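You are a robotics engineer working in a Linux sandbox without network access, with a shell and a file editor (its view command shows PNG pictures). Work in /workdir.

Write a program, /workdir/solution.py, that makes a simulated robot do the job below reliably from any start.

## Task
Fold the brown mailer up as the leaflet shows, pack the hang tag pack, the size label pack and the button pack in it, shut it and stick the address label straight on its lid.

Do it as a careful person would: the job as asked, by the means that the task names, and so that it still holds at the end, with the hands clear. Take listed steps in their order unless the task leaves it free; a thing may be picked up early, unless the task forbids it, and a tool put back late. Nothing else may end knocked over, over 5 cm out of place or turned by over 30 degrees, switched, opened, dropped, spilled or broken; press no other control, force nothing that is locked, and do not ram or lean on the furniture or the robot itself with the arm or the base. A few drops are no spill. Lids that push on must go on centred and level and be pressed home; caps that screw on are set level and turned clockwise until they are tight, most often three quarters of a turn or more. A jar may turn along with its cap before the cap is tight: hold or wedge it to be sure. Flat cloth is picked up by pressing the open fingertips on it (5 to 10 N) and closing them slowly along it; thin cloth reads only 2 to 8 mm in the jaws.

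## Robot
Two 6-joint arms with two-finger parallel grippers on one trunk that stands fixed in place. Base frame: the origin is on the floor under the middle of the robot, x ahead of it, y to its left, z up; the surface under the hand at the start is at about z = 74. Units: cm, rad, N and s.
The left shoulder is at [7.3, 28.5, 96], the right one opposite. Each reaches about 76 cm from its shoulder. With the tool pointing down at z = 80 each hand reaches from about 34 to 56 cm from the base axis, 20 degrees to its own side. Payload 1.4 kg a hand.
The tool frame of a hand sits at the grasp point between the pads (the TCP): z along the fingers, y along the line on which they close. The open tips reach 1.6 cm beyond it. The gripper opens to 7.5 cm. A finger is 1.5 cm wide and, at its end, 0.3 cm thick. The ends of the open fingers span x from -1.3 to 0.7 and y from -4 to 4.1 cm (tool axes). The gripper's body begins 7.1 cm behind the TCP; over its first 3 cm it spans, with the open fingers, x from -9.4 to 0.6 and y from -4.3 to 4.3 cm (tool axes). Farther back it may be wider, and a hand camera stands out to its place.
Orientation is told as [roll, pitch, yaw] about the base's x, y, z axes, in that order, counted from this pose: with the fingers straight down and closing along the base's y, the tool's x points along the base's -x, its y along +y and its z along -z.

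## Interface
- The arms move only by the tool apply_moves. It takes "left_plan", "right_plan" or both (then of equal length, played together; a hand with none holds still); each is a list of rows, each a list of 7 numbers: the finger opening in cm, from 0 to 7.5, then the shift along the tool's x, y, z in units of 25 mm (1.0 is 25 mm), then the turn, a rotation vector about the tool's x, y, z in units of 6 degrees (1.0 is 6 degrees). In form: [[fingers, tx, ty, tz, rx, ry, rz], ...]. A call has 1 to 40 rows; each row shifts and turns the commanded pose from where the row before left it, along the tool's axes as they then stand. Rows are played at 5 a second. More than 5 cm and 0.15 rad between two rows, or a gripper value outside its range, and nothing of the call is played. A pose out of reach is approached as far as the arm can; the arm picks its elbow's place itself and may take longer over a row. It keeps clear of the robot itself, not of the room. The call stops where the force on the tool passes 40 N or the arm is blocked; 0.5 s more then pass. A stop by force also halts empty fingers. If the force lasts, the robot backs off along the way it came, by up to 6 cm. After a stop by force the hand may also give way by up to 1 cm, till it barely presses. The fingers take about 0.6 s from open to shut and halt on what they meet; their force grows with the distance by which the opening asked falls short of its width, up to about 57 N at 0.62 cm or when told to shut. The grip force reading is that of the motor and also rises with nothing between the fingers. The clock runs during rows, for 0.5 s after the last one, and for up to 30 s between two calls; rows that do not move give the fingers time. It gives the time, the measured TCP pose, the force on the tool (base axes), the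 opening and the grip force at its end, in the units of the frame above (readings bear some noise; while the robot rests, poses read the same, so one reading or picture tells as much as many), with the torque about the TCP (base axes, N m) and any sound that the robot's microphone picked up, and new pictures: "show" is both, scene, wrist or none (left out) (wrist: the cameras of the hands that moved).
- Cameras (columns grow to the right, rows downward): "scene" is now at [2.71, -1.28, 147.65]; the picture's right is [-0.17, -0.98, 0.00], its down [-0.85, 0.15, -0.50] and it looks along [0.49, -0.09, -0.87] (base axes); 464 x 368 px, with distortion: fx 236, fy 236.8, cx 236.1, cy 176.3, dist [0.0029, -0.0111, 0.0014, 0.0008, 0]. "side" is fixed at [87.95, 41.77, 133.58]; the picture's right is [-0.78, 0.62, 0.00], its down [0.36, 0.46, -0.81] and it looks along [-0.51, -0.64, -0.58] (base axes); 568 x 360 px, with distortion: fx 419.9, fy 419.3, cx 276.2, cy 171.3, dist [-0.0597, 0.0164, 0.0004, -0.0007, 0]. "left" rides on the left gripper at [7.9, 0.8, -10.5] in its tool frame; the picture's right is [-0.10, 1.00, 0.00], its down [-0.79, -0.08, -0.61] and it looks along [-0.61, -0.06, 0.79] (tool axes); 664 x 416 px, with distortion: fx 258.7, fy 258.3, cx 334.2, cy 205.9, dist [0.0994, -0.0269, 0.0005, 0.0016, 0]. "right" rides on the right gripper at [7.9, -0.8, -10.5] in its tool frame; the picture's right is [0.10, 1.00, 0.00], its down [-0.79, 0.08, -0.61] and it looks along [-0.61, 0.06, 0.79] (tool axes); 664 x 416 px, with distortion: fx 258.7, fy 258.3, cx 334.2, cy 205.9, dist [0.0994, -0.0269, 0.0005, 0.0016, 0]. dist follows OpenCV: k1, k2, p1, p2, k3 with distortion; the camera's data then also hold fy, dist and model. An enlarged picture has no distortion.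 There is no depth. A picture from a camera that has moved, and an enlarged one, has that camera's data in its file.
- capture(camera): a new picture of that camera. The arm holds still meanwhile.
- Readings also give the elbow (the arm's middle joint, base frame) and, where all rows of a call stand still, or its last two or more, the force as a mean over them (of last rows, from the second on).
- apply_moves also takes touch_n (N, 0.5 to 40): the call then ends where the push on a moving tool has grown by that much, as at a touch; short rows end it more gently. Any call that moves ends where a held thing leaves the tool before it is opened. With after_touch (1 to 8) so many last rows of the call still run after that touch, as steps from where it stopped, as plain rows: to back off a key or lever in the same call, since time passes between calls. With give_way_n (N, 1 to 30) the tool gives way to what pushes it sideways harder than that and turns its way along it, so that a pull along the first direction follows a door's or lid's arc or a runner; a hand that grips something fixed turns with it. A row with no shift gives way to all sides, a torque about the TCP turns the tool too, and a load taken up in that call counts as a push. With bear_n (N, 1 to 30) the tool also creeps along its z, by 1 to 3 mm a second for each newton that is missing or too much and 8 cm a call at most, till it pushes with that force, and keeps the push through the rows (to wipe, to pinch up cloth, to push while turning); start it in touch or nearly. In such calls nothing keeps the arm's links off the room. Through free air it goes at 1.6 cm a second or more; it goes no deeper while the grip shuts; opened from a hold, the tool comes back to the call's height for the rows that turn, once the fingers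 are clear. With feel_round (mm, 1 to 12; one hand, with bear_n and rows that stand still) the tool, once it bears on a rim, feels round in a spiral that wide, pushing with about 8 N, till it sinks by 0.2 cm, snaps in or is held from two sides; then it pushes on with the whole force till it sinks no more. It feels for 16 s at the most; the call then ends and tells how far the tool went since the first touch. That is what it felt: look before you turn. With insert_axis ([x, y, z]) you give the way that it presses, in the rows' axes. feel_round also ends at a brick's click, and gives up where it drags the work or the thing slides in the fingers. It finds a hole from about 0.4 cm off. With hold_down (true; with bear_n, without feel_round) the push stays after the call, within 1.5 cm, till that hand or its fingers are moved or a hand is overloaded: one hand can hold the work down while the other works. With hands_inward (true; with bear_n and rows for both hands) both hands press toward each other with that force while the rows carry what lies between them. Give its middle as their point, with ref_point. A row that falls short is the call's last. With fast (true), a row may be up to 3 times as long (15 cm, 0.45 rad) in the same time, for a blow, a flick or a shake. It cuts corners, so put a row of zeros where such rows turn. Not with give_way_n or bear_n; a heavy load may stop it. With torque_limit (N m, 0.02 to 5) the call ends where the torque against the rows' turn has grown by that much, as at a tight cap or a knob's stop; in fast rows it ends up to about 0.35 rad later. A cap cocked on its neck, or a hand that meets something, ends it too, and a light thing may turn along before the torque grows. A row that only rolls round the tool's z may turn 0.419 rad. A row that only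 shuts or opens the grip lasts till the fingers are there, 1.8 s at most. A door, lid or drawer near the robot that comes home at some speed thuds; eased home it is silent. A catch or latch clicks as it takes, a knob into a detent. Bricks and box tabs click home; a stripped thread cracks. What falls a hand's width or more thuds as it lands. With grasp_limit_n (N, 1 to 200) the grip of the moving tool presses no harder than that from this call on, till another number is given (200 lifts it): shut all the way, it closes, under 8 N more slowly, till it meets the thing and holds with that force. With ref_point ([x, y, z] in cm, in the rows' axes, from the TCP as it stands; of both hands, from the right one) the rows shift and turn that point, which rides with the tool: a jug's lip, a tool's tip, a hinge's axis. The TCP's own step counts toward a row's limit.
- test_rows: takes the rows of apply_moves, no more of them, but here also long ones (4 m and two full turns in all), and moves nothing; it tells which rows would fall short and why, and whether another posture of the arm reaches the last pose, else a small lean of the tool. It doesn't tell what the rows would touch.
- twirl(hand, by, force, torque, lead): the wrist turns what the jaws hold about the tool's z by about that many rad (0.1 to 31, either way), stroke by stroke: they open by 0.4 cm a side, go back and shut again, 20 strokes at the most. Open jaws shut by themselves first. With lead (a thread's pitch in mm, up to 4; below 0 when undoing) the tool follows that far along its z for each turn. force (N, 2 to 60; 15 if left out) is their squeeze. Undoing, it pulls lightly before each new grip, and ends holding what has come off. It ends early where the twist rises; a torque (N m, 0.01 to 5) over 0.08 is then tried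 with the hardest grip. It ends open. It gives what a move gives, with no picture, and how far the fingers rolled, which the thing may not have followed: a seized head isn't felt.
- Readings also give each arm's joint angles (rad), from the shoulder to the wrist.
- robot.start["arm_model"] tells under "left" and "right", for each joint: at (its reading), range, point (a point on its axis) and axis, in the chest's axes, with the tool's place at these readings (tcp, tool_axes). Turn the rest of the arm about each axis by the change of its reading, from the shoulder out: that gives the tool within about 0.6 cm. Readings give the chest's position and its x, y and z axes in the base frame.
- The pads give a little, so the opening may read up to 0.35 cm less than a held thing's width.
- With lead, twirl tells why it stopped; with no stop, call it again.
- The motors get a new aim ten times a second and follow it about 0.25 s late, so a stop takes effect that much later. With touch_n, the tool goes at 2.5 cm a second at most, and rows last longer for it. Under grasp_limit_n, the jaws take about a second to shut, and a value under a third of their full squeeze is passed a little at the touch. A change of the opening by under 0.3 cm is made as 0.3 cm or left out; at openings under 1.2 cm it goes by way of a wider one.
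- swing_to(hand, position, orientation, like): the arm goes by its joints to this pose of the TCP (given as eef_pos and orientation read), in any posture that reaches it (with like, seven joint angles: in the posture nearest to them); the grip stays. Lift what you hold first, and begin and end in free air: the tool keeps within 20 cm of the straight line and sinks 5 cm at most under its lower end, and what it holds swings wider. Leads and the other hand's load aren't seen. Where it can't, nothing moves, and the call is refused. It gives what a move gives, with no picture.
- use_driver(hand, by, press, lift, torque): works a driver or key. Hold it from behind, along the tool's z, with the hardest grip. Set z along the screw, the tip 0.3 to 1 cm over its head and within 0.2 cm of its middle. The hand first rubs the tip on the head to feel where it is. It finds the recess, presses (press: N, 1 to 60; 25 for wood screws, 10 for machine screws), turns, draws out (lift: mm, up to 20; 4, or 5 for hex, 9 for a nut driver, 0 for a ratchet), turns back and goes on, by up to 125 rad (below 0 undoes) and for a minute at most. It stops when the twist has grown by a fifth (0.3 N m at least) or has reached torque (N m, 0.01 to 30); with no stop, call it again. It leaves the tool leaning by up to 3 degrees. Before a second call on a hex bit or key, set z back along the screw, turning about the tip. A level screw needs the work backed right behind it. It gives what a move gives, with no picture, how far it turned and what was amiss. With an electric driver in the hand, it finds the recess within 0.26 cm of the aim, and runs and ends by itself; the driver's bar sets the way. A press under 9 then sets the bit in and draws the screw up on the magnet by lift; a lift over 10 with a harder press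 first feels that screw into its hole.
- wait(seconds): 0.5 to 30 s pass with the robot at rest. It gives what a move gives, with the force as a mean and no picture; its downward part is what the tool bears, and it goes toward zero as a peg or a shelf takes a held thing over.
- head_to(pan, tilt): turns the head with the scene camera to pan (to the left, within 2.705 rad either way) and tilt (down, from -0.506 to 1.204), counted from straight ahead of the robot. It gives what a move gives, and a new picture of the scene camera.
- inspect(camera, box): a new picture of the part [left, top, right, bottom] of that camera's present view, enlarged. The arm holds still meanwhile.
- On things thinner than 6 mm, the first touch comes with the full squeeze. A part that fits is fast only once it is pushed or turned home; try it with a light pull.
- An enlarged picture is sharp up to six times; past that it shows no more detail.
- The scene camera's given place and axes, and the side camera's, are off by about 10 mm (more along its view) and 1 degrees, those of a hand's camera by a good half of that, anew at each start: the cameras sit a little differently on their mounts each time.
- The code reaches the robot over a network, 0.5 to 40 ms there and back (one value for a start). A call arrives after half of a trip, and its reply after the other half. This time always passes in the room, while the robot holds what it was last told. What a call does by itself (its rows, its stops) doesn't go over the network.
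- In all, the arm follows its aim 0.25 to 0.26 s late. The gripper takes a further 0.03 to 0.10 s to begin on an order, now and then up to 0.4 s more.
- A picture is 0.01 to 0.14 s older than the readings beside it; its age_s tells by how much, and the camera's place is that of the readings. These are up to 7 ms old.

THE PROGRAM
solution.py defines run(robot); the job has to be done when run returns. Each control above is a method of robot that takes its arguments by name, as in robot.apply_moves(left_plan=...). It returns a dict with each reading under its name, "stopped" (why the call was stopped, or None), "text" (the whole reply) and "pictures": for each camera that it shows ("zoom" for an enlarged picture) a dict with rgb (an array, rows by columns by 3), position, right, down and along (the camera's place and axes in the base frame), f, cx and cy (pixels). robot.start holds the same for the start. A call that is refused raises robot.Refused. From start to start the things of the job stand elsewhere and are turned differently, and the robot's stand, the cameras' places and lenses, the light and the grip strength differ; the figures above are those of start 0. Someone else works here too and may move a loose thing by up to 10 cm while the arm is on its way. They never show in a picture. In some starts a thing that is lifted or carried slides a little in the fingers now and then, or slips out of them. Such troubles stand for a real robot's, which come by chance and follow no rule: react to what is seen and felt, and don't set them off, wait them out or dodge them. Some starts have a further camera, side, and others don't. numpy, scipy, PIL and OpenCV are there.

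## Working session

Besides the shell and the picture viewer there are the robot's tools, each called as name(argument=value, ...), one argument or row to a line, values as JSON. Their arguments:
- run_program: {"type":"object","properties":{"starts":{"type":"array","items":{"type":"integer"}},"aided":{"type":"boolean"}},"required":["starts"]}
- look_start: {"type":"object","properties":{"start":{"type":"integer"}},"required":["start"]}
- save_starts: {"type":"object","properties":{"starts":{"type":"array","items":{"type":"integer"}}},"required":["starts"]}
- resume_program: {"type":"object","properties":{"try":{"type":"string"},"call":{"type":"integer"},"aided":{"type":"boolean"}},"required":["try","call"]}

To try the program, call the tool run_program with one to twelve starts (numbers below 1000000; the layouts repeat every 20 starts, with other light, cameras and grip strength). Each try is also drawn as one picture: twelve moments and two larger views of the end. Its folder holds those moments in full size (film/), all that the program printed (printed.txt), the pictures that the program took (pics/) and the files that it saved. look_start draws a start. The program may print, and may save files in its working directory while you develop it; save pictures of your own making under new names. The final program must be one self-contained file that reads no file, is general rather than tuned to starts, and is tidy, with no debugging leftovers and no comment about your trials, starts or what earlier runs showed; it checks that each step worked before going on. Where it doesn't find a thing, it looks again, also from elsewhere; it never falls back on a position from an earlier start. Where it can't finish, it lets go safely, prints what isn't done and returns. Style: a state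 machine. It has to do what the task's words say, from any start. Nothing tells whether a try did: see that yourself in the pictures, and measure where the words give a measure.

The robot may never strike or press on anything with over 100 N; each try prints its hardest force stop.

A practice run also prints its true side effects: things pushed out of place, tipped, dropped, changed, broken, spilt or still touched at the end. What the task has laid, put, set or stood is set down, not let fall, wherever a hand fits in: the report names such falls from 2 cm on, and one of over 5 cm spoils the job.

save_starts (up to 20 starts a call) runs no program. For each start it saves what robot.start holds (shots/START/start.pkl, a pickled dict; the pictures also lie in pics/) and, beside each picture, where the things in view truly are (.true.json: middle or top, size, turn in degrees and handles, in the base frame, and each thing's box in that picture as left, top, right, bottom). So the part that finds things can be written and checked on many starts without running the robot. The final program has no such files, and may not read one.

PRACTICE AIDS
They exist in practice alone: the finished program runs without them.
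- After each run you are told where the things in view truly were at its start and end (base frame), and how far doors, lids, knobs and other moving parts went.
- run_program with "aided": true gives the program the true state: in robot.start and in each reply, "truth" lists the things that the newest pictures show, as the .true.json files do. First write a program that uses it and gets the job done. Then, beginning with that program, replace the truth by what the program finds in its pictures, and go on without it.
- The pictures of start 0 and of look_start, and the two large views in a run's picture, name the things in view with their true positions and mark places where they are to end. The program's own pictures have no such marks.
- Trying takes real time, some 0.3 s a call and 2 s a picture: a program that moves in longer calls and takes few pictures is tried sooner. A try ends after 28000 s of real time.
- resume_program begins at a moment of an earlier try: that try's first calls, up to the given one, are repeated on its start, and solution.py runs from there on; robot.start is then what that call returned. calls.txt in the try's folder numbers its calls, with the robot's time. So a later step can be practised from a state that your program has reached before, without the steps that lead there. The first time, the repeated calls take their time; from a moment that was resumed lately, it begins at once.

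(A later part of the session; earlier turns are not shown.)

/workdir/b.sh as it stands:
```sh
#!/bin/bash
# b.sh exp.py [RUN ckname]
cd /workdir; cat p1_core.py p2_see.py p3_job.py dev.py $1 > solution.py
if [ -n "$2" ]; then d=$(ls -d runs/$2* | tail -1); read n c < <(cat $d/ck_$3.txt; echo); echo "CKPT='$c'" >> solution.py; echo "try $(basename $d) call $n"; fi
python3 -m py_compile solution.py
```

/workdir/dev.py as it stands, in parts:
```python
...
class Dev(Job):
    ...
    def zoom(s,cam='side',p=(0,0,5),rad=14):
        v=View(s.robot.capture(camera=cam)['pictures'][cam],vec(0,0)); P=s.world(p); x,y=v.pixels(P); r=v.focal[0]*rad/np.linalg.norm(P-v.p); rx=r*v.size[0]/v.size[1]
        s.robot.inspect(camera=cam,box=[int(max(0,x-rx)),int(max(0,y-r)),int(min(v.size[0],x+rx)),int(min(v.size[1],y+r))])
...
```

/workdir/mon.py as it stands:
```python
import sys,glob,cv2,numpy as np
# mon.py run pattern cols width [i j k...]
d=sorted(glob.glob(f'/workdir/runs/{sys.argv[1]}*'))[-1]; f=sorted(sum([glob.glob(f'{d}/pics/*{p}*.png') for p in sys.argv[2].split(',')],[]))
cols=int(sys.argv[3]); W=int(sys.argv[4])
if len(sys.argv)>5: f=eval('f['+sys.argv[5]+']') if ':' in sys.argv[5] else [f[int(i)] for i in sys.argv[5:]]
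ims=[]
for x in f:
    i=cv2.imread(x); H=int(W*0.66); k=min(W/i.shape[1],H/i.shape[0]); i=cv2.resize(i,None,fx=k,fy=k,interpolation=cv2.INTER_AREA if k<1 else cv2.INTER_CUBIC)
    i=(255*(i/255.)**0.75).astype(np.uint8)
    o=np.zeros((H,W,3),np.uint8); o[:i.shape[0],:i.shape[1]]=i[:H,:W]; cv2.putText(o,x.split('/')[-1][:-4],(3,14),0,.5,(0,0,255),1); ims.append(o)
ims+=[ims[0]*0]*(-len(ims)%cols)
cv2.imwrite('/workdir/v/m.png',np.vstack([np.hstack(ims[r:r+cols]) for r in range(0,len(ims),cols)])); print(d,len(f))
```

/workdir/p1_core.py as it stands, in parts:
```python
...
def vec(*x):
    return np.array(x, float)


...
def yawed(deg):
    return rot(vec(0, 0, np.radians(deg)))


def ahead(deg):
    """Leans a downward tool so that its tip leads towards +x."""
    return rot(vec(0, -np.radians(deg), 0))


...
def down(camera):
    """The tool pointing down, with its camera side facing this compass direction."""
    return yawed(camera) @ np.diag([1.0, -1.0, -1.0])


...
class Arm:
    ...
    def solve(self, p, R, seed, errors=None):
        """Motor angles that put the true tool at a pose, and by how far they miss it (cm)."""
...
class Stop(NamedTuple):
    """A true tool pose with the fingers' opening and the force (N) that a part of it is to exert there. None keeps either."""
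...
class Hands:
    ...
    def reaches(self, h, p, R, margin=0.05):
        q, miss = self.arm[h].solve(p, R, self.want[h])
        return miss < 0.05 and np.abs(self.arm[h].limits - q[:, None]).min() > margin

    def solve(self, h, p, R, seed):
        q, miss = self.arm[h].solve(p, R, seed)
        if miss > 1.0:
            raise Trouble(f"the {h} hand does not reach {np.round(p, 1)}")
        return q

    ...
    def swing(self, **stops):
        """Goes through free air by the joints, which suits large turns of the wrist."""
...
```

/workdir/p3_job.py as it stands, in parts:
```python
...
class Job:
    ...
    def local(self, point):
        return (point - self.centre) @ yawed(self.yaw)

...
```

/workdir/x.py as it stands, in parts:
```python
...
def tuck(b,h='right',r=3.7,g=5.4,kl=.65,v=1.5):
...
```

resume_program(
  try="086_start9",
  call=754,
  aided=true,
)

```text
start 9: the program ran to its end; ended at 925 s after 55 calls; force stops 0; side effects: none; picture: runs/087_start9/film.png
truly, at the start (base frame, cm): brown mailer middle [39.2, 0.7, 74.1], turned -84.0 degrees; hang tag pack middle [48.7, -31.8, 74.8], turned 155.0 degrees; brown mailer inside top [39.6, 0.7, 74.3], turned -84.0 degrees; size label pack middle [55.3, -17.5, 74.8], turned -117.0 degrees; button pack middle [30.2, -20.9, 74.8], turned -93.0 degrees; address label middle [50.1, 25.4, 81.5], turned -56.0 degrees; brown mailer left front ear middle [29.4, 10.7, 74.1], turned to -0.0 degrees (shut 90.0, open 0.0); brown mailer left outer wall middle [37.9, 12.6, 74.1], turned to -0.0 degrees (shut 90.0, open 0.0); brown mailer left wall top middle [37.5, 16.1, 74.1], turned to 0.0 degrees (shut 90.0, open 0.0); brown mailer right inner wall middle [41.2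, -18.1, 74.1], turned to 0.0 degrees (shut 90.0, open 0.0); brown mailer front wall middle [30.4, -0.2, 74.1], turned to 0.0 degrees (shut 90.0, open 0.0); brown mailer left inner wall middle [37.1, 19.5, 74.1], turned to 0.0 degrees (shut 90.0, open 0.0); brown mailer right front ear middle [31.7, -11.2, 74.1], turned to -0.0 degrees (shut 90.0, open 0.0); brown mailer right wall top middle [40.8, -14.7, 74.1], turned to 0.0 degrees (shut 90.0, open 0.0); brown mailer right outer wall middle [40.4, -11.2, 74.1], turned to -0.0 degrees (shut 90.0, open 0.0); brown mailer left back ear middle [46.6, 12.5, 74.1], turned to 0.0 degrees (shut 90.0, open 0.0)
truly, at the end (base frame, cm): brown mailer middle [41.7, -4.8, 74.1], turned -84.0 degrees; address label middle [50.1, 25.4, 81.5], turned -56.0 degrees; brown mailer right wall top middle [42.6, -13.2, 80.5], turned to 85.7 degrees (shut 90.0, open 0.0); yellow t-shirt middle [36.0, 52.3, 76.6], its own corners (two of the hem, then the upper outer ends) [[41.6, 56.8, 76.0], [41.3, 53.6, 74.5], [35.7, 55.1, 74.5], [41.4, 41.9, 74.5]], the middle of its top edge [32.6, 50.7, 74.8], 23% lying open; brown mailer right outer wall middle [42.7, -13.6, 77.3], turned to 89.6 degrees (shut 90.0, open 0.0); brown mailer right inner wall middle [42.6, -12.9, 77.4], turned to 93.7 degrees (shut 90.0, open 0.0); brown mailer right lid wing middle [42.7, -12.4, 77.9], turned to 91.4 degrees (shut 90.0, open 0.0); brown mailer left wall top middle [40.7, 3.7, 80.5], turned to 78.9 degrees (shut 90.0, open 0.0); label feeder middle [53.6, 27.8, 77.7], turned -56.0 degrees; brown mailer front wall middle [36.0, -5.4, 77.3], turned to 89.3 degrees (shut 90.0, open 0.0); brown mailer left front ear middle [37.6, 3.3, 77.2], turned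 to 89.5 degrees (shut 90.0, open 0.0); brown mailer tuck flap middle [36.3, -5.4, 77.2], turned to 88.1 degrees (shut 90.0, open 0.0); brown mailer left outer wall middle [40.7, 4.0, 77.3], turned to 89.7 degrees (shut 90.0, open 0.0); brown mailer lid middle [41.7, -4.8, 80.2], turned to 91.5 degrees (shut 90.0, open 0.0); brown mailer left inner wall middle [40.8, 3.3, 77.5], turned to 100.3 degrees (shut 90.0, open 0.0); brown mailer left lid wing middle [41.0, 2.9, 77.9], turned to 90.2 degrees (shut 90.0, open 0.0)
truly, parts that move: brown mailer left front ear turns from 90 (shut) to 0 (open) degrees: -0 at the start, -0 to 90 on the way, 89.5 at the end; brown mailer left outer wall turns from 90 (shut) to 0 (open) degrees: -0 at the start, -0 to 90.4 on the way, 89.7 at the end; brown mailer left wall top turns from 90 (shut) to 0 (open) degrees: 0 at the start, 0 to 79.1 on the way, 78.9 at the end; brown mailer right inner wall turns from 90 (shut) to 0 (open) degrees: 0 at the start, 0 to 93.7 on the way, 93.7 at the end; brown mailer front wall turns from 90 (shut) to 0 (open) degrees: 0 at the start, 0 to 89.7 on the way, 89.3 at the end; brown mailer left inner wall turns from 90 (shut) to 0 (open) degrees: 0 at the start, 0 to 100.3 on the way, 100.3 at the end; brown mailer right front ear turns from 90 (shut) to 0 (open) degrees: -0 at the start, -0 to -0 on the way, -0 at the end; brown mailer right wall top turns from 90 (shut) to 0 (open) degrees: 0 at the start, 0 to 85.8 on the way, 85.7 at the end
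at r tip [ 3.58  1.43 20.91] e [-0.07 -0.07  0.22] er 1 f [-0.5 -0.2 -0.6] read [-0. -1.  0.] g 5.41
>>  ([41.7, -4.8, 74.1], 6.0, 0) F=90 B=90 lfe=90 lo=90 lt=79 li=100 lid=2 tk=34 lw=90 rw=91
65 r tip [-3.78  1.28 14.93] e [ 0.67 -0.22  0.16] er 1 f [ 0.6  0.2 -2.3] read [3. 3. 3.] g 5.41
>>  ([41.7, -4.8, 74.1], 6.0, 0) F=90 B=91 lfe=90 lo=90 lt=79 li=100 rt=86 lid=33 tk=68 lw=90 rw=91
102 r tip [-4.07  1.27 11.6 ] e [-0.   -0.23  0.06] er 1 f [ 3.5  0.5 -3.6] read [-6. -2.  2.] g 5.44
>>  ([41.7, -4.8, 74.1], 6.0, 0) F=90 B=91 lo=90 lt=79 li=100 rt=86 ri=94 lid=43 tk=97 lw=90 rw=91
107 r tip [-4.26  1.29 11.01] e [-0.3  -0.21 -0.01] er 1 f [ 3.   0.4 -3.9] read [-3. -0.  4.] g 5.44
>>  ([41.7, -4.8, 74.1], 6.0, 0) F=90 B=91 lo=90 lt=79 li=100 rt=86 ri=94 lid=47 tk=99 lw=90 rw=91
58 r tip [-4.67  1.25  8.66] e [-0.24 -0.25  0.01] er 1 f [ 3.9  0.3 -4.5] read [-2.  1.  4.] g 5.38
>>  ([41.7, -4.8, 74.1], 6.0, 0) F=90 B=91 lo=90 lt=79 li=100 rt=86 ri=94 lid=60 tk=105 lw=90 rw=91
69 r tip [-4.86  1.25  6.5 ] e [-0.   -0.25 -0.19] er 1 f [ 3.6  0.3 -2.9] read [-3.  1.  3.] g 5.38
>>  ([41.7, -4.8, 74.1], 6.0, 0) F=90 B=90 lfe=90 lo=90 lt=79 li=100 rt=86 ri=94 lid=72 tk=105 lw=90 rw=91
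a 5.981452093941945
75 r tip [-0.43  1.37  7.67] e [-0.36 -0.13 -0.47] er 1 f [-1.3  0.4 -3. ] read [ 1. -1.  3.] g 5.38
>>  ([41.7, -4.8, 74.1], 6.0, 0) F=89 B=91 lfe=90 lo=90 lt=79 li=100 rt=86 ri=94 lid=79 tk=99 lw=90 rw=91
82 r tip [-0.69  1.36  6.33] e [-0.46 -0.14 -1.1 ] er 2 f [-1.3  0.2 -3.6] read [-1. -2.  2.] g 5.38
>>  ([41.7, -4.8, 74.1], 6.0, 0) F=89 B=91 lo=90 lt=79 li=100 rt=86 ri=94 lid=91 tk=88 lw=90 rw=91
89 r tip [-0.61  1.43  6.3 ] e [-0.3  -0.07 -0.4 ] er 1 f [-0.4  0.1 -8.2] read [1. 1. 8.] g 5.34
>>  ([41.7, -4.8, 74.1], 6.0, 0) F=89 B=91 lo=90 lt=79 li=100 rt=86 ri=94 lid=91 tk=88 lw=90 rw=91
92 r tip [-0.58  1.42  6.26] e [-0.27 -0.09 -0.13] er 1 f [ -0.3   0.2 -14. ] read [ 1.  2. 15.] g 5.34
>>  ([41.7, -4.8, 74.1], 6.0, 0) F=89 B=91 lo=90 lt=79 li=100 rt=86 ri=94 lid=92 tk=88 lw=90 rw=91
>> off ([41.7, -4.8, 74.1], 6.0, 0) F=89 B=91 lo=90 lt=79 li=100 ro=90 rt=86 ri=94 lid=92 tk=88 lw=90 rw=91
 l tip [-1.21  8.76  5.78] e [-0.29  0.04 -0.34] er 1 f [ -0.2  -0.5 -15.4] read [ 1.  1. 15.] g 1.41
>>  ([41.7, -4.8, 74.1], 6.0, 0) F=89 B=91 lo=90 lt=79 li=100 ro=90 rt=86 ri=94 lid=92 tk=88 lw=90
```

```bash
cd /workdir
python3 mon.py 087 zoom 2 700 -2:
```

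```text
/workdir/runs/087_start9 2
```

View /workdir/v/m.png

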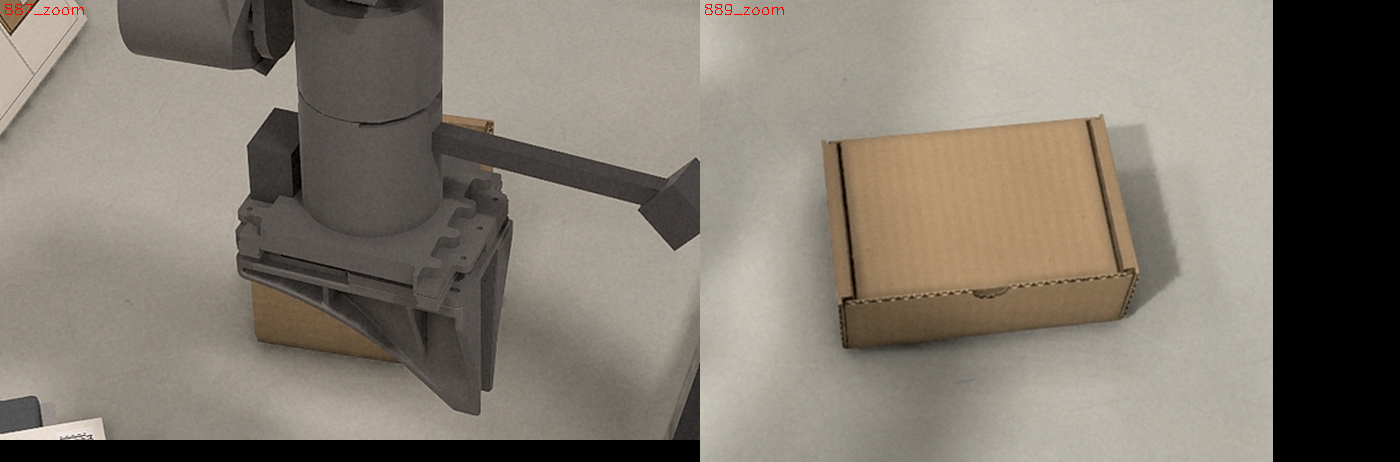

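View /workdir/runs/087_start9/film.png

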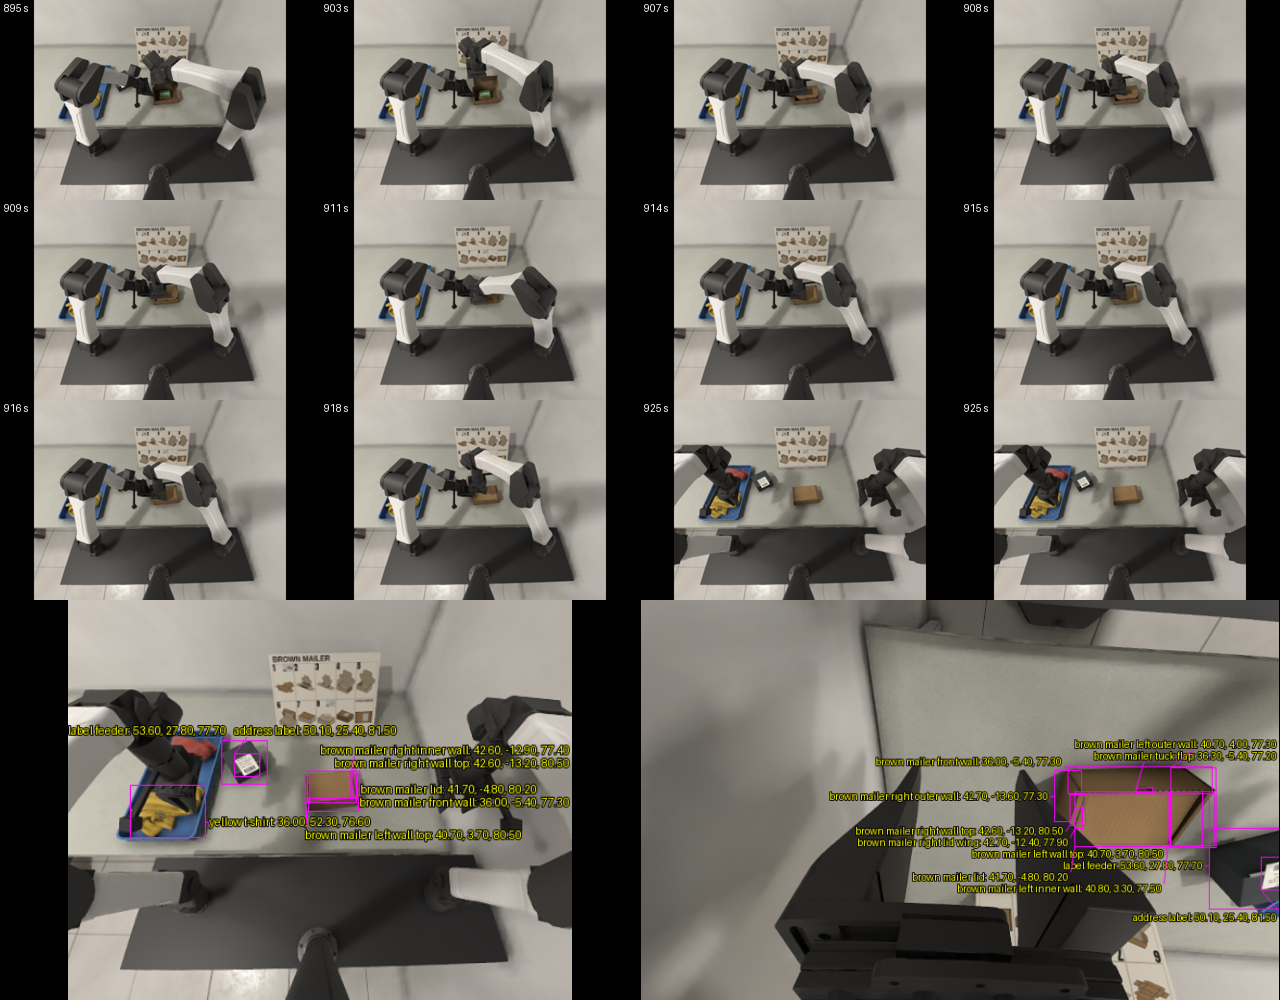

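```bash
cd /workdir; cat > x1.py <<'E'
def run(robot):
    b=Dev(robot); H=b.hands
    L=vec(50.1,25.4,81.5)
    b.zoom('scene',b.local(L),7); b.zoom('side',b.local(L),7)
    for az,dip in((34,35),(70,25)):
        R=yawed(az)@ahead(90-dip)@down(180); p=L-R[:,2]*8
        print(H.reaches('left',p,R))
    R=yawed(34)@ahead(50)@down(180); H.swing(left=Stop(L-R[:,2]*10+(0,0,3),R,4)); t=b.robot.capture(camera='left')
    print([x for x in t['truth'] if 'label' in x['name']])
    for dip in(0,10,20,30):
        for roll in(0,180):
            R=yawed(34)@ahead(90-dip)@down(roll); print(dip,roll,H.arm['left'].solve(L-R[:,2]*4,R,H.want['left']))
E
cat xl.py x1.py > x.py; ./b.sh x.py 087 S; python3 - <<'E'
import cv2,numpy as np,json
ims=[]
for s in range(20):
    i=cv2.imread(f'/workdir/shots/{s}/pics/000_scene.png') if 0 else None
import glob
print(glob.glob('/workdir/shots/3/*'),glob.glob('/workdir/shots/3/pics/*'))
E
```

```text
try 087_start9 call 805
['/workdir/shots/3/start.pkl', '/workdir/shots/3/pics'] ['/workdir/shots/3/pics/000_scene.png', '/workdir/shots/3/pics/000_left.json', '/workdir/shots/3/pics/000_left.png', '/workdir/shots/3/pics/000_side.true.json', '/workdir/shots/3/pics/000_scene.json', '/workdir/shots/3/pics/000_scene.true.json', '/workdir/shots/3/pics/000_right.true.json', '/workdir/shots/3/pics/000_right.png', '/workdir/shots/3/pics/000_left.true.json', '/workdir/shots/3/pics/000_side.json', '/workdir/shots/3/pics/000_right.json', '/workdir/shots/3/pics/000_side.png']
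```

```bash
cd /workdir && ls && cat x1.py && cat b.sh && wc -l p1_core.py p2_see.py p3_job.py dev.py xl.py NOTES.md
```

```text
NOTES.md
Z.pkl
__pycache__
b.sh
chk.py
ck2.py
design.py
dev.py
e1.py
e2.py
e3.py
e4.py
e5.py
e6.py
gen.py
geom.py
kin.py
ld.py
lib.py
mk.sh
mon.py
off.py
outl.pkl
p1_core.py
p2_see.py
p3_job.py
pics
poses.py
runs
shots
sil.py
solution.py
start0
t.py
t1.py
t2.py
t3.py
t4.py
tab.py
topv.py
v
v0.py
v1.py
x.py
x1.py
x2.py
xl.py
def run(robot):
    b=Dev(robot); H=b.hands
    L=vec(50.1,25.4,81.5)
    b.zoom('scene',b.local(L),7); b.zoom('side',b.local(L),7)
    for az,dip in((34,35),(70,25)):
        R=yawed(az)@ahead(90-dip)@down(180); p=L-R[:,2]*8
        print(H.reaches('left',p,R))
    R=yawed(34)@ahead(50)@down(180); H.swing(left=Stop(L-R[:,2]*10+(0,0,3),R,4)); t=b.robot.capture(camera='left')
    print([x for x in t['truth'] if 'label' in x['name']])
    for dip in(0,10,20,30):
        for roll in(0,180):
            R=yawed(34)@ahead(90-dip)@down(roll); print(dip,roll,H.arm['left'].solve(L-R[:,2]*4,R,H.want['left']))
#!/bin/bash
# b.sh exp.py [RUN ckname]
cd /workdir; cat p1_core.py p2_see.py p3_job.py dev.py $1 > solution.py
if [ -n "$2" ]; then d=$(ls -d runs/$2* | tail -1); read n c < <(cat $d/ck_$3.txt; echo); echo "CKPT='$c'" >> solution.py; echo "try $(basename $d) call $n"; fi
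python3 -m py_compile solution.py
  319 p1_core.py
  238 p2_see.py
  108 p3_job.py
   53 dev.py
  304 xl.py
   84 NOTES.md
 1106 total
```

resume_program(
  try="087_start9",
  call=805,
  aided=true,
)

```text
start 9: the program ran to its end; ended at 929 s after 7 calls; force stops 0; side effects: none; picture: runs/088_start9/film.png
truly, at the start (base frame, cm): brown mailer middle [39.2, 0.7, 74.1], turned -84.0 degrees; hang tag pack middle [48.7, -31.8, 74.8], turned 155.0 degrees; brown mailer inside top [39.6, 0.7, 74.3], turned -84.0 degrees; size label pack middle [55.3, -17.5, 74.8], turned -117.0 degrees; button pack middle [30.2, -20.9, 74.8], turned -93.0 degrees; address label middle [50.1, 25.4, 81.5], turned -56.0 degrees; brown mailer left front ear middle [29.4, 10.7, 74.1], turned to -0.0 degrees (shut 90.0, open 0.0); brown mailer left outer wall middle [37.9, 12.6, 74.1], turned to -0.0 degrees (shut 90.0, open 0.0); brown mailer left wall top middle [37.5, 16.1, 74.1], turned to 0.0 degrees (shut 90.0, open 0.0); brown mailer right inner wall middle [41.2, -18.1, 74.1], turned to 0.0 degrees (shut 90.0, open 0.0); brown mailer front wall middle [30.4, -0.2, 74.1], turned to 0.0 degrees (shut 90.0, open 0.0); brown mailer left inner wall middle [37.1, 19.5, 74.1], turned to 0.0 degrees (shut 90.0, open 0.0); brown mailer right front ear middle [31.7, -11.2, 74.1], turned to -0.0 degrees (shut 90.0, open 0.0); brown mailer right wall top middle [40.8, -14.7, 74.1], turned to 0.0 degrees (shut 90.0, open 0.0); brown mailer right outer wall middle [40.4, -11.2, 74.1], turned to -0.0 degrees (shut 90.0, open 0.0); brown mailer left back ear middle [46.6, 12.5, 74.1], turned to 0.0 degrees (shut 90.0, open 0.0)
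truly, at the end (base frame, cm): address label middle [50.1, 25.4, 81.5], turned -56.0 degrees; brown mailer left wall top middle [40.7, 3.7, 80.5], turned to 78.9 degrees (shut 90.0, open 0.0); label feeder middle [53.6, 27.8, 77.7], turned -56.0 degrees; brown mailer left outer wall middle [40.7, 4.0, 77.3], turned to 89.7 degrees (shut 90.0, open 0.0); brown mailer left inner wall middle [40.8, 3.3, 77.5], turned to 100.3 degrees (shut 90.0, open 0.0); brown mailer lid middle [41.7, -4.8, 80.2], turned to 91.5 degrees (shut 90.0, open 0.0); brown mailer tuck flap middle [36.3, -5.4, 77.2], turned to 88.1 degrees (shut 90.0, open 0.0); brown mailer front wall middle [36.0, -5.4, 77.3], turned to 89.3 degrees (shut 90.0, open 0.0); brown mailer right wall top middle [42.6, -13.2, 80.5], turned to 85.7 degrees (shut 90.0, open 0.0); brown mailer right lid wing middle [42.7, -12.4, 77.9], turned to 91.4 degrees (shut 90.0, open 0.0); brown mailer right outer wall middle [42.7, -13.6, 77.3], turned to 89.6 degrees (shut 90.0, open 0.0); brown mailer right inner wall middle [42.6, -12.9, 77.4], turned to 93.7 degrees (shut 90.0, open 0.0); shirt tray middle [47.0, 51.5, 76.0], turned -90.0 degrees; yellow t-shirt middle [36.0, 52.3, 76.6], its own corners (two of the hem, then the upper outer ends) [[41.6, 56.8, 76.0], [41.3, 53.6, 74.5], [35.7, 55.1, 74.5], [41.4, 41.9, 74.5]], the middle of its top edge [32.6, 50.7, 74.8], 23% lying open; red t-shirt middle [58.5, 52.2, 76.7], its own corners (two of the hem, then the upper outer ends) [[67.4, 54.2, 74.6], [60.4, 60.1, 75.9], [53.0, 61.0, 75.5], [62.0, 42.1, 74.5]], the middle of its top edge [47.8, 55.5, 75.8], 24% lying open
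truly, parts that move: brown mailer left front ear turns from 90 (shut) to 0 (open) degrees: -0 at the start, -0 to 90 on the way, 89.5 at the end; brown mailer left outer wall turns from 90 (shut) to 0 (open) degrees: -0 at the start, -0 to 90.4 on the way, 89.7 at the end; brown mailer left wall top turns from 90 (shut) to 0 (open) degrees: 0 at the start, 0 to 79 on the way, 78.9 at the end; brown mailer right inner wall turns from 90 (shut) to 0 (open) degrees: 0 at the start, 0 to 93.7 on the way, 93.7 at the end; brown mailer front wall turns from 90 (shut) to 0 (open) degrees: 0 at the start, 0 to 89.7 on the way, 89.3 at the end; brown mailer left inner wall turns from 90 (shut) to 0 (open) degrees: 0 at the start, 0 to 100.3 on the way, 100.3 at the end; brown mailer right front ear turns from 90 (shut) to 0 (open) degrees: -0 at the start, -0 to 89.5 on the way, 89.5 at the end; brown mailer right wall top turns from 90 (shut) to 0 (open) degrees: 0 at the start, 0 to 85.8 on the way, 85.7 at the end
True
False
[{'name': 'size label pack', 'centre': [42.1, -4.4, 76.8], 'size': [8.0, 4.5, 1.7], 'yaw': -84.0, 'tilt': 0, 'foot_top_z': [76.0, 77.7]}, {'name': 'address label', 'centre': [50.1, 25.4, 81.5], 'size': [6.0, 8.0, 0.0], 'yaw': -56.0, 'tilt': 1, 'foot_top_z': [81.4, 81.6]}, {'name': 'label feeder', 'centre': [53.6, 27.8, 77.7], 'size': [12.0, 11.8, 7.5], 'yaw': -56.0, 'tilt': 0, 'foot_top_z': [74.0, 81.5]}]
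0 0 (array([ 0.66,  1.35,  1.7 ,  1.42,  3.11, -0.17]), np.float64(8.949111334075017))
0 180 (array([ 0.63,  0.91,  2.57, -1.54,  2.78,  0.01]), np.float64(11.047687761091936))
10 0 (array([ 0.65,  1.06,  2.43, -1.49,  2.76, -2.06]), np.float64(12.311178514550724))
10 180 (array([ 0.6 ,  0.63,  2.54, -1.27,  2.71,  0.4 ]), 0.0)
20 0 (array([ 0.64,  0.78,  2.47, -0.94,  2.65, -2.06]), np.float64(6.368487645529514))
20 180 (array([ 0.54,  0.43,  2.47, -0.72,  2.58,  0.63]), 0.0)
30 0 (array([ 0.61,  0.59,  2.44, -0.54,  2.5 , -2.06]), np.float64(3.4513180813826554))
30 180 (array([ 0.48,  0.33,  2.36, -0.35,  2.42,  0.74]), 0.0)
```

```bash
cd /workdir && python3 mon.py 088 zoom,left 3 600 -3: && cat p1_core.py
```

```text
/workdir/runs/088_start9 3
"""Fold a roll-end mailer, put three packs in it, shut it and stick the address label on its lid.

Lengths are in cm and angles in degrees, except for joint angles and rotation vectors (rad).
The mailer's own frame has its origin on the table under the middle of the base, u towards the
back wall, v to the left and z up.
"""
import re
from typing import NamedTuple

import cv2
import numpy as np
from scipy.spatial.transform import Rotation

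TABLE = 74.0
SIDE = {"left": 1, "right": -1}
OTHER = {"left": "right", "right": "left"}
TIP = np.array([0.0, 0.0, 1.6])          # middle of the fingers' ends, in the tool frame
UP = np.array([0.0, 0.0, 1.0])
FREE = np.zeros(3)


class Trouble(Exception):
    """A step did not work."""


# ---------------------------------------------------------------- geometry

def vec(*x):
    return np.array(x, float)


def unit(v):
    return np.asarray(v, float) / np.linalg.norm(v)


def rot(w):
    return cv2.Rodrigues(np.asarray(w, float))[0]


def rotvec(R):
    return Rotation.from_matrix(R).as_rotvec()


def cos_sin(deg):
    return np.cos(np.radians(deg)), np.sin(np.radians(deg))


def wrap(deg, period=360.0):
    return (deg + period / 2) % period - period / 2


def yawed(deg):
    return rot(vec(0, 0, np.radians(deg)))


def ahead(deg):
    """Leans a downward tool so that its tip leads towards +x."""
    return rot(vec(0, -np.radians(deg), 0))


def leftward(deg):
    """Leans a downward tool so that its tip leads towards +y."""
    return rot(vec(np.radians(deg), 0, 0))


def down(camera):
    """The tool pointing down, with its camera side facing this compass direction."""
    return yawed(camera) @ np.diag([1.0, -1.0, -1.0])


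def slopes(f, x, step):
    """A function's value and its derivatives, by central differences."""
    return f(x), np.stack([(f(x + d) - f(x - d)) / (2 * d.sum()) for d in np.diag(step)], 1)


def robust_fit(linearised, start, spread, scales, noise=0.4):
    """Gauss-Newton with a shrinking outlier scale and a Gaussian prior round the start."""
    x = np.array(start, float)
    prior = np.diag(1 / np.asarray(spread, float) ** 2)
    for scale in scales:
        e, J = linearised(x)
        w = 1 / (1 + (e / scale) ** 2) ** 2 / max(noise, 2 * scale) ** 2
        x -= np.linalg.solve(J.T @ (J * w[:, None]) + prior, J.T @ (w * e) + prior @ (x - start))
    return x


def through_pose(residual, pose_of, x):
    """Linearises a residual that depends on x only by way of a camera pose."""
    p, R = pose_of(x)
    e, by_pose = slopes(lambda d: residual(p + d[:3], rot(d[3:]) @ R), np.zeros(6), [0.06] * 3 + [0.002] * 3)
    moved = [pose_of(x + d) for d in np.eye(len(x)) * 1e-4]
    return e, by_pose @ np.array([np.r_[p1 - p, (R1 @ R.T)[[2, 0, 1], [1, 2, 0]]] for p1, R1 in moved]).T / 1e-4


# ---------------------------------------------------------------- arms

class Arm:
    """One arm's kinematics, with the errors between its motors' readings and its true pose.

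    errors: six joint offsets, sag of elbow and wrist, scale of two wrist joints, a shift and a tilt
    of the whole arm, and the shift and turn of the hand camera on its mount.
    """
    JOINTS = [0, 1, 3, 4, 5, 6]
    STIFFNESS = vec(7000, 7500, 7500, 1400, 1100, 1100)      # N cm / rad
    SPREAD = np.r_[np.radians([1.5, 1.0, 1.0, 3.5, 3.5, 3.5, 0.12, 0.25, 0.5, 0.4]), [3.0] * 3, np.radians([1.0] * 2),
                   [0.5] * 3, np.radians([1.2] * 3)]
    USUAL = np.r_[np.radians([0, 0, 0, 0, 0, 0, 0.45, -0.25]), np.zeros(13)]

    def __init__(self, model, chest):
        self.zero = vec(*model["at"])[self.JOINTS]
        self.limits = np.array(model["range"], float)[self.JOINTS]
        self.points = np.array(model["point"], float)[self.JOINTS] + chest
        self.axes = np.array([unit(model["axis"][j]) for j in self.JOINTS])
        self.tcp = vec(*model["tcp"]) + chest
        self.tool = Rotation.from_matrix(np.array(model["tool_axes"]).T).as_matrix()
        self.errors = np.zeros(len(self.SPREAD))

    def chain(self, q):
        """Tool place and axes, and each joint's point and axis, for an arm without errors."""
        R, t, points, axes = np.eye(3), np.zeros(3), [], []
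        for point, axis, angle in zip(self.points, self.axes, q - self.zero):
            points.append(R @ point + t)
            axes.append(R @ axis)
            R = R @ rot(axis * angle)
            t = points[-1] - R @ point
        return R @ self.tcp + t, R @ self.tool, np.array(points), np.array(axes)

    def bend(self, q, errors):
        """What the true joint angles have over the motors' ones."""
        p, R, points, axes = self.chain(q)
        masses = np.array([(points[2] + points[3]) / 2, points[3], points[4], p + R @ vec(-4, 0, -11)])
        load = [np.cross(masses[j - 2:] - points[j], -UP) @ axes[j] @ vec(0.1, 0.04, 0.04, 0.08)[j - 2:] for j in (2, 3)]
        wrist = errors[7] * load[1] + errors[8] * (q[3] - 0.6)
        return errors[:6] + vec(0, 0, errors[6] * load[0], wrist, errors[9] * (q[4] - 1.57), 0)

    def true_chain(self, q, errors):
        p, R, points, axes = self.chain(q + self.bend(q, errors) if errors.any() else q)
        tilt = rot(np.r_[errors[13:15], 0])
        shift = errors[10:13] + self.points[0] - tilt @ self.points[0]
        return tilt @ p + shift, tilt @ R, points @ tilt.T + shift, axes @ tilt.T

    def true_pose(self, q, errors=None):
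        return self.true_chain(q, self.errors if errors is None else errors)[:2]

    def give_per_newton(self, q, part=TIP):
        """How far each joint's aim has to lead for a force at a part of the tool."""
        p, R, points, axes = self.chain(q)
        return np.cross(axes, p + R @ part - points) / self.STIFFNESS[:, None]

    def solve(self, p, R, seed, errors=None):
        """Motor angles that put the true tool at a pose, and by how far they miss it (cm)."""
        best = None
        for q in (seed, vec(*seed[:3], 0.5, 1.57, 1.2), vec(*seed[:3], 0.5, 1.57, -1.2)):
            for _ in range(40):
                here, turned, points, axes = self.true_chain(q, self.errors if errors is None else errors)
                miss = np.r_[p - here, 20 * rotvec(R @ turned.T)]
                if np.linalg.norm(miss) < 0.005:
                    return q, 0.0
                J = np.r_[np.cross(axes, here - points).T, 20 * axes.T]
                dq = np.linalg.solve(J.T @ J + np.eye(6), J.T @ miss)
                q = np.clip(q + dq / max(1, np.abs(dq).max() / 0.4), *self.limits.T)
            if best is None or np.linalg.norm(miss) < best[1] - 0.1:
                best = q, np.linalg.norm(miss)
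        return best


class Stop(NamedTuple):
    """A true tool pose with the fingers' opening and the force (N) that a part of it is to exert there. None keeps either."""
    p: np.ndarray
    R: np.ndarray
    g: float = None
    push: np.ndarray = FREE
    part: np.ndarray = TIP


class Hands:
    """Moves both tools through stops. The joints are springs: aim = where a hand should be + give, which makes its push."""

    def __init__(self, robot):
        self.robot, self.last = robot, robot.start
        self.arm = {h: Arm(robot.start["arm_model"][h], vec(*robot.start["chest position"])) for h in SIDE}
        self.opening = {h: min(7.5, self.last[h + "_grip_width"]) for h in SIDE}
        self.want, self.give, self.sent, self.clicks = {}, {}, {}, 0
        for h in SIDE:
            self.resync(h)

    def resync(self, h):
        self.want[h], self.give[h], self.sent[h] = self.joints(h), np.zeros(6), self.reading(h)

    def settle(self, h):
        """Counts on from where the hand has got to, under the strain that it now has."""
        q = self.joints(h)
        self.want[h], self.give[h] = q, self.want[h] + self.give[h] - q

    def joints(self, h):
        """The motors' angles, taken from the pose reading, which has less noise than theirs."""
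        arm, read = self.arm[h], vec(*self.last[h + "_joint angles"])[Arm.JOINTS]
        q, miss = arm.solve(*self.reading(h), read, 0 * arm.errors)
        return q if miss < 0.05 else read

    def reading(self, h):
        turn = Rotation.from_euler("xyz", self.last[h + "_orientation"]).as_matrix()
        return vec(*self.last[h + "_eef_pos"]), turn @ down(180)

    def pose(self, h):
        return self.arm[h].true_pose(self.joints(h))

    def goal(self, h):
        return self.arm[h].true_pose(self.want[h])

    def width(self, h):
        return self.last[h + "_grip_width"]

    def force(self, h):
        """The force that the tip exerts, by how far the joints give."""
        q = self.joints(h)
        return np.linalg.lstsq(self.arm[h].give_per_newton(q), self.want[h] + self.give[h] - q, rcond=None)[0]

    def reaches(self, h, p, R, margin=0.05):
        q, miss = self.arm[h].solve(p, R, self.want[h])
        return miss < 0.05 and np.abs(self.arm[h].limits - q[:, None]).min() > margin

    def solve(self, h, p, R, seed):
        q, miss = self.arm[h].solve(p, R, seed)
        if miss > 1.0:
            raise Trouble(f"the {h} hand does not reach {np.round(p, 1)}")
        return q

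    def move(self, step=2.0, turn=7.0, show="none", options=None, **ways):
        """Straight lines from stop to stop; both hands' lists are played side by side."""
        ways = {h: way if isinstance(way, list) else [way] for h, way in ways.items()}
        tracks = {h: [(self.want[h], self.give[h], self.opening[h])] for h in ways}
        for stops in zip(*ways.values()):
            legs, count = {}, 1
            for h, (p, R, g, push, part) in zip(ways, stops):
                q, give, opening = tracks[h][-1]
                p0, R0 = self.arm[h].true_pose(q)
                more = 0 * give if push is None else self.arm[h].give_per_newton(self.arm[h].solve(p, R, q)[0], part) @ push - give
                legs[h] = p0, R0, p - p0, rotvec(R0.T @ R), give, more, opening if g is None else g
                need = max(np.linalg.norm(p - p0) / step, np.degrees(np.linalg.norm(legs[h][3])) / turn, abs(more).max() / 0.03)
                count = max(count, int(np.ceil(need - 0.05)))
            for h, (p0, R0, shift, swing, give, more, g) in legs.items():
                for k in np.arange(1, count + 1) / count:
                    tracks[h].append((self.solve(h, p0 + k * shift, R0 @ rot(k * swing), tracks[h][-1][0]), give + k * more, g))
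        return self.play(tracks, show, options)

    def swing(self, **stops):
        """Goes through free air by the joints, which suits large turns of the wrist."""
        tracks = {}
        for h, (p, R, g, *_) in stops.items():
            g = self.opening[h] if g is None else g
            tracks[h] = [(self.want[h], self.give[h], g), (self.solve(h, p, R, self.want[h]), np.zeros(6), g)]
        self.play(tracks)
        for h in stops:
            self.anchor(h)
        return self.last

    def anchor(self, h):
        """Tells the robot a free hand's aim in absolute terms, since it shifts the aim of a hand that was held back."""
        p, R = self.arm[h].chain(self.want[h])[:2]
        try:
            self.last = self.robot.swing_to(hand=h, position=p.tolist(), like=np.insert(self.want[h], 2, 0).tolist(),
                                            orientation=Rotation.from_matrix(R @ down(180).T).as_euler("xyz").tolist())
        except self.robot.Refused:
            print("   no anchor", h)
            return
        self.sent[h] = p, R
        if self.last["stopped"]:
            self.resync(h)

    def play(self, tracks, show="none", options=None):
        """Has lists of (motor angles, give, opening) played. Card slipping past a finger ends a call; then it goes on."""
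        while True:
            aims = {h: (self.want[h], self.give[h], self.opening[h]) for h in SIDE}
            rows, legs = self.rows(tracks)
            for i in range(0, len(legs), 40):
                plans = {h + "_plan": rows[h][i:i + 40] for h in rows}
                self.last = self.robot.apply_moves(show=show if i + 40 >= len(legs) else "none", **plans, **(options or {}))
                self.clicks += self.last["text"].count("click")
                if self.last["stopped"]:
                    break
            else:
                return self.last
            for h in SIDE:
                self.resync(h)
            if "left the tool" not in self.last["stopped"]:
                return self.last
            reached = legs[i + int(re.search(r"row (\d+)", self.last["stopped"])[1]) - 1]
            left = legs[-1] + 1 - reached
            tracks = {h: [(self.want[h], self.give[h], 0)] + (tracks[h][reached:] if h in tracks else [aims[h]] * left) for h in SIDE}

    def rows(self, tracks):
        """The rows for each hand, and for each row the point of the tracks that it heads for."""
        rows, owners = {h: [] for h in tracks}, []
        for i in range(1, len(next(iter(tracks.values())))):
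            count = 1
            while True:
                legs = {h: self.leg(h, track[i - 1], track[i], count) for h, track in tracks.items()}
                if all(np.linalg.norm(row[1:4]) < 1.7 and np.linalg.norm(row[4:]) < 1.4 for leg, _ in legs.values() for row in leg):
                    break
                count += 1
            owners += [i] * count
            for h, (leg, end) in legs.items():
                rows[h] += leg
                self.sent[h], (self.want[h], self.give[h], self.opening[h]) = end, tracks[h][i]
        return rows, owners

    def leg(self, h, start, end, count):
        rows, (p0, R0) = [], self.sent[h]
        q0, q1 = start[0] + start[1], end[0] + end[1]
        for k in np.arange(1, count + 1) / count:
            p, R = self.arm[h].chain(q0 + k * (q1 - q0))[:2]
            rows.append(np.r_[end[2], R0.T @ (p - p0) / 2.5, np.degrees(rotvec(R0.T @ R)) / 6].tolist())
            p0, R0 = p, R
        return rows, (p0, R0)

    def rest(self, h, g=None, rows=2, show="none", options=None):
        """Stands still, to work the fingers or to let the arm settle."""
        return self.play({h: [(self.want[h], self.give[h], self.opening[h] if g is None else g)] * (rows + 1)}, show, options)
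```

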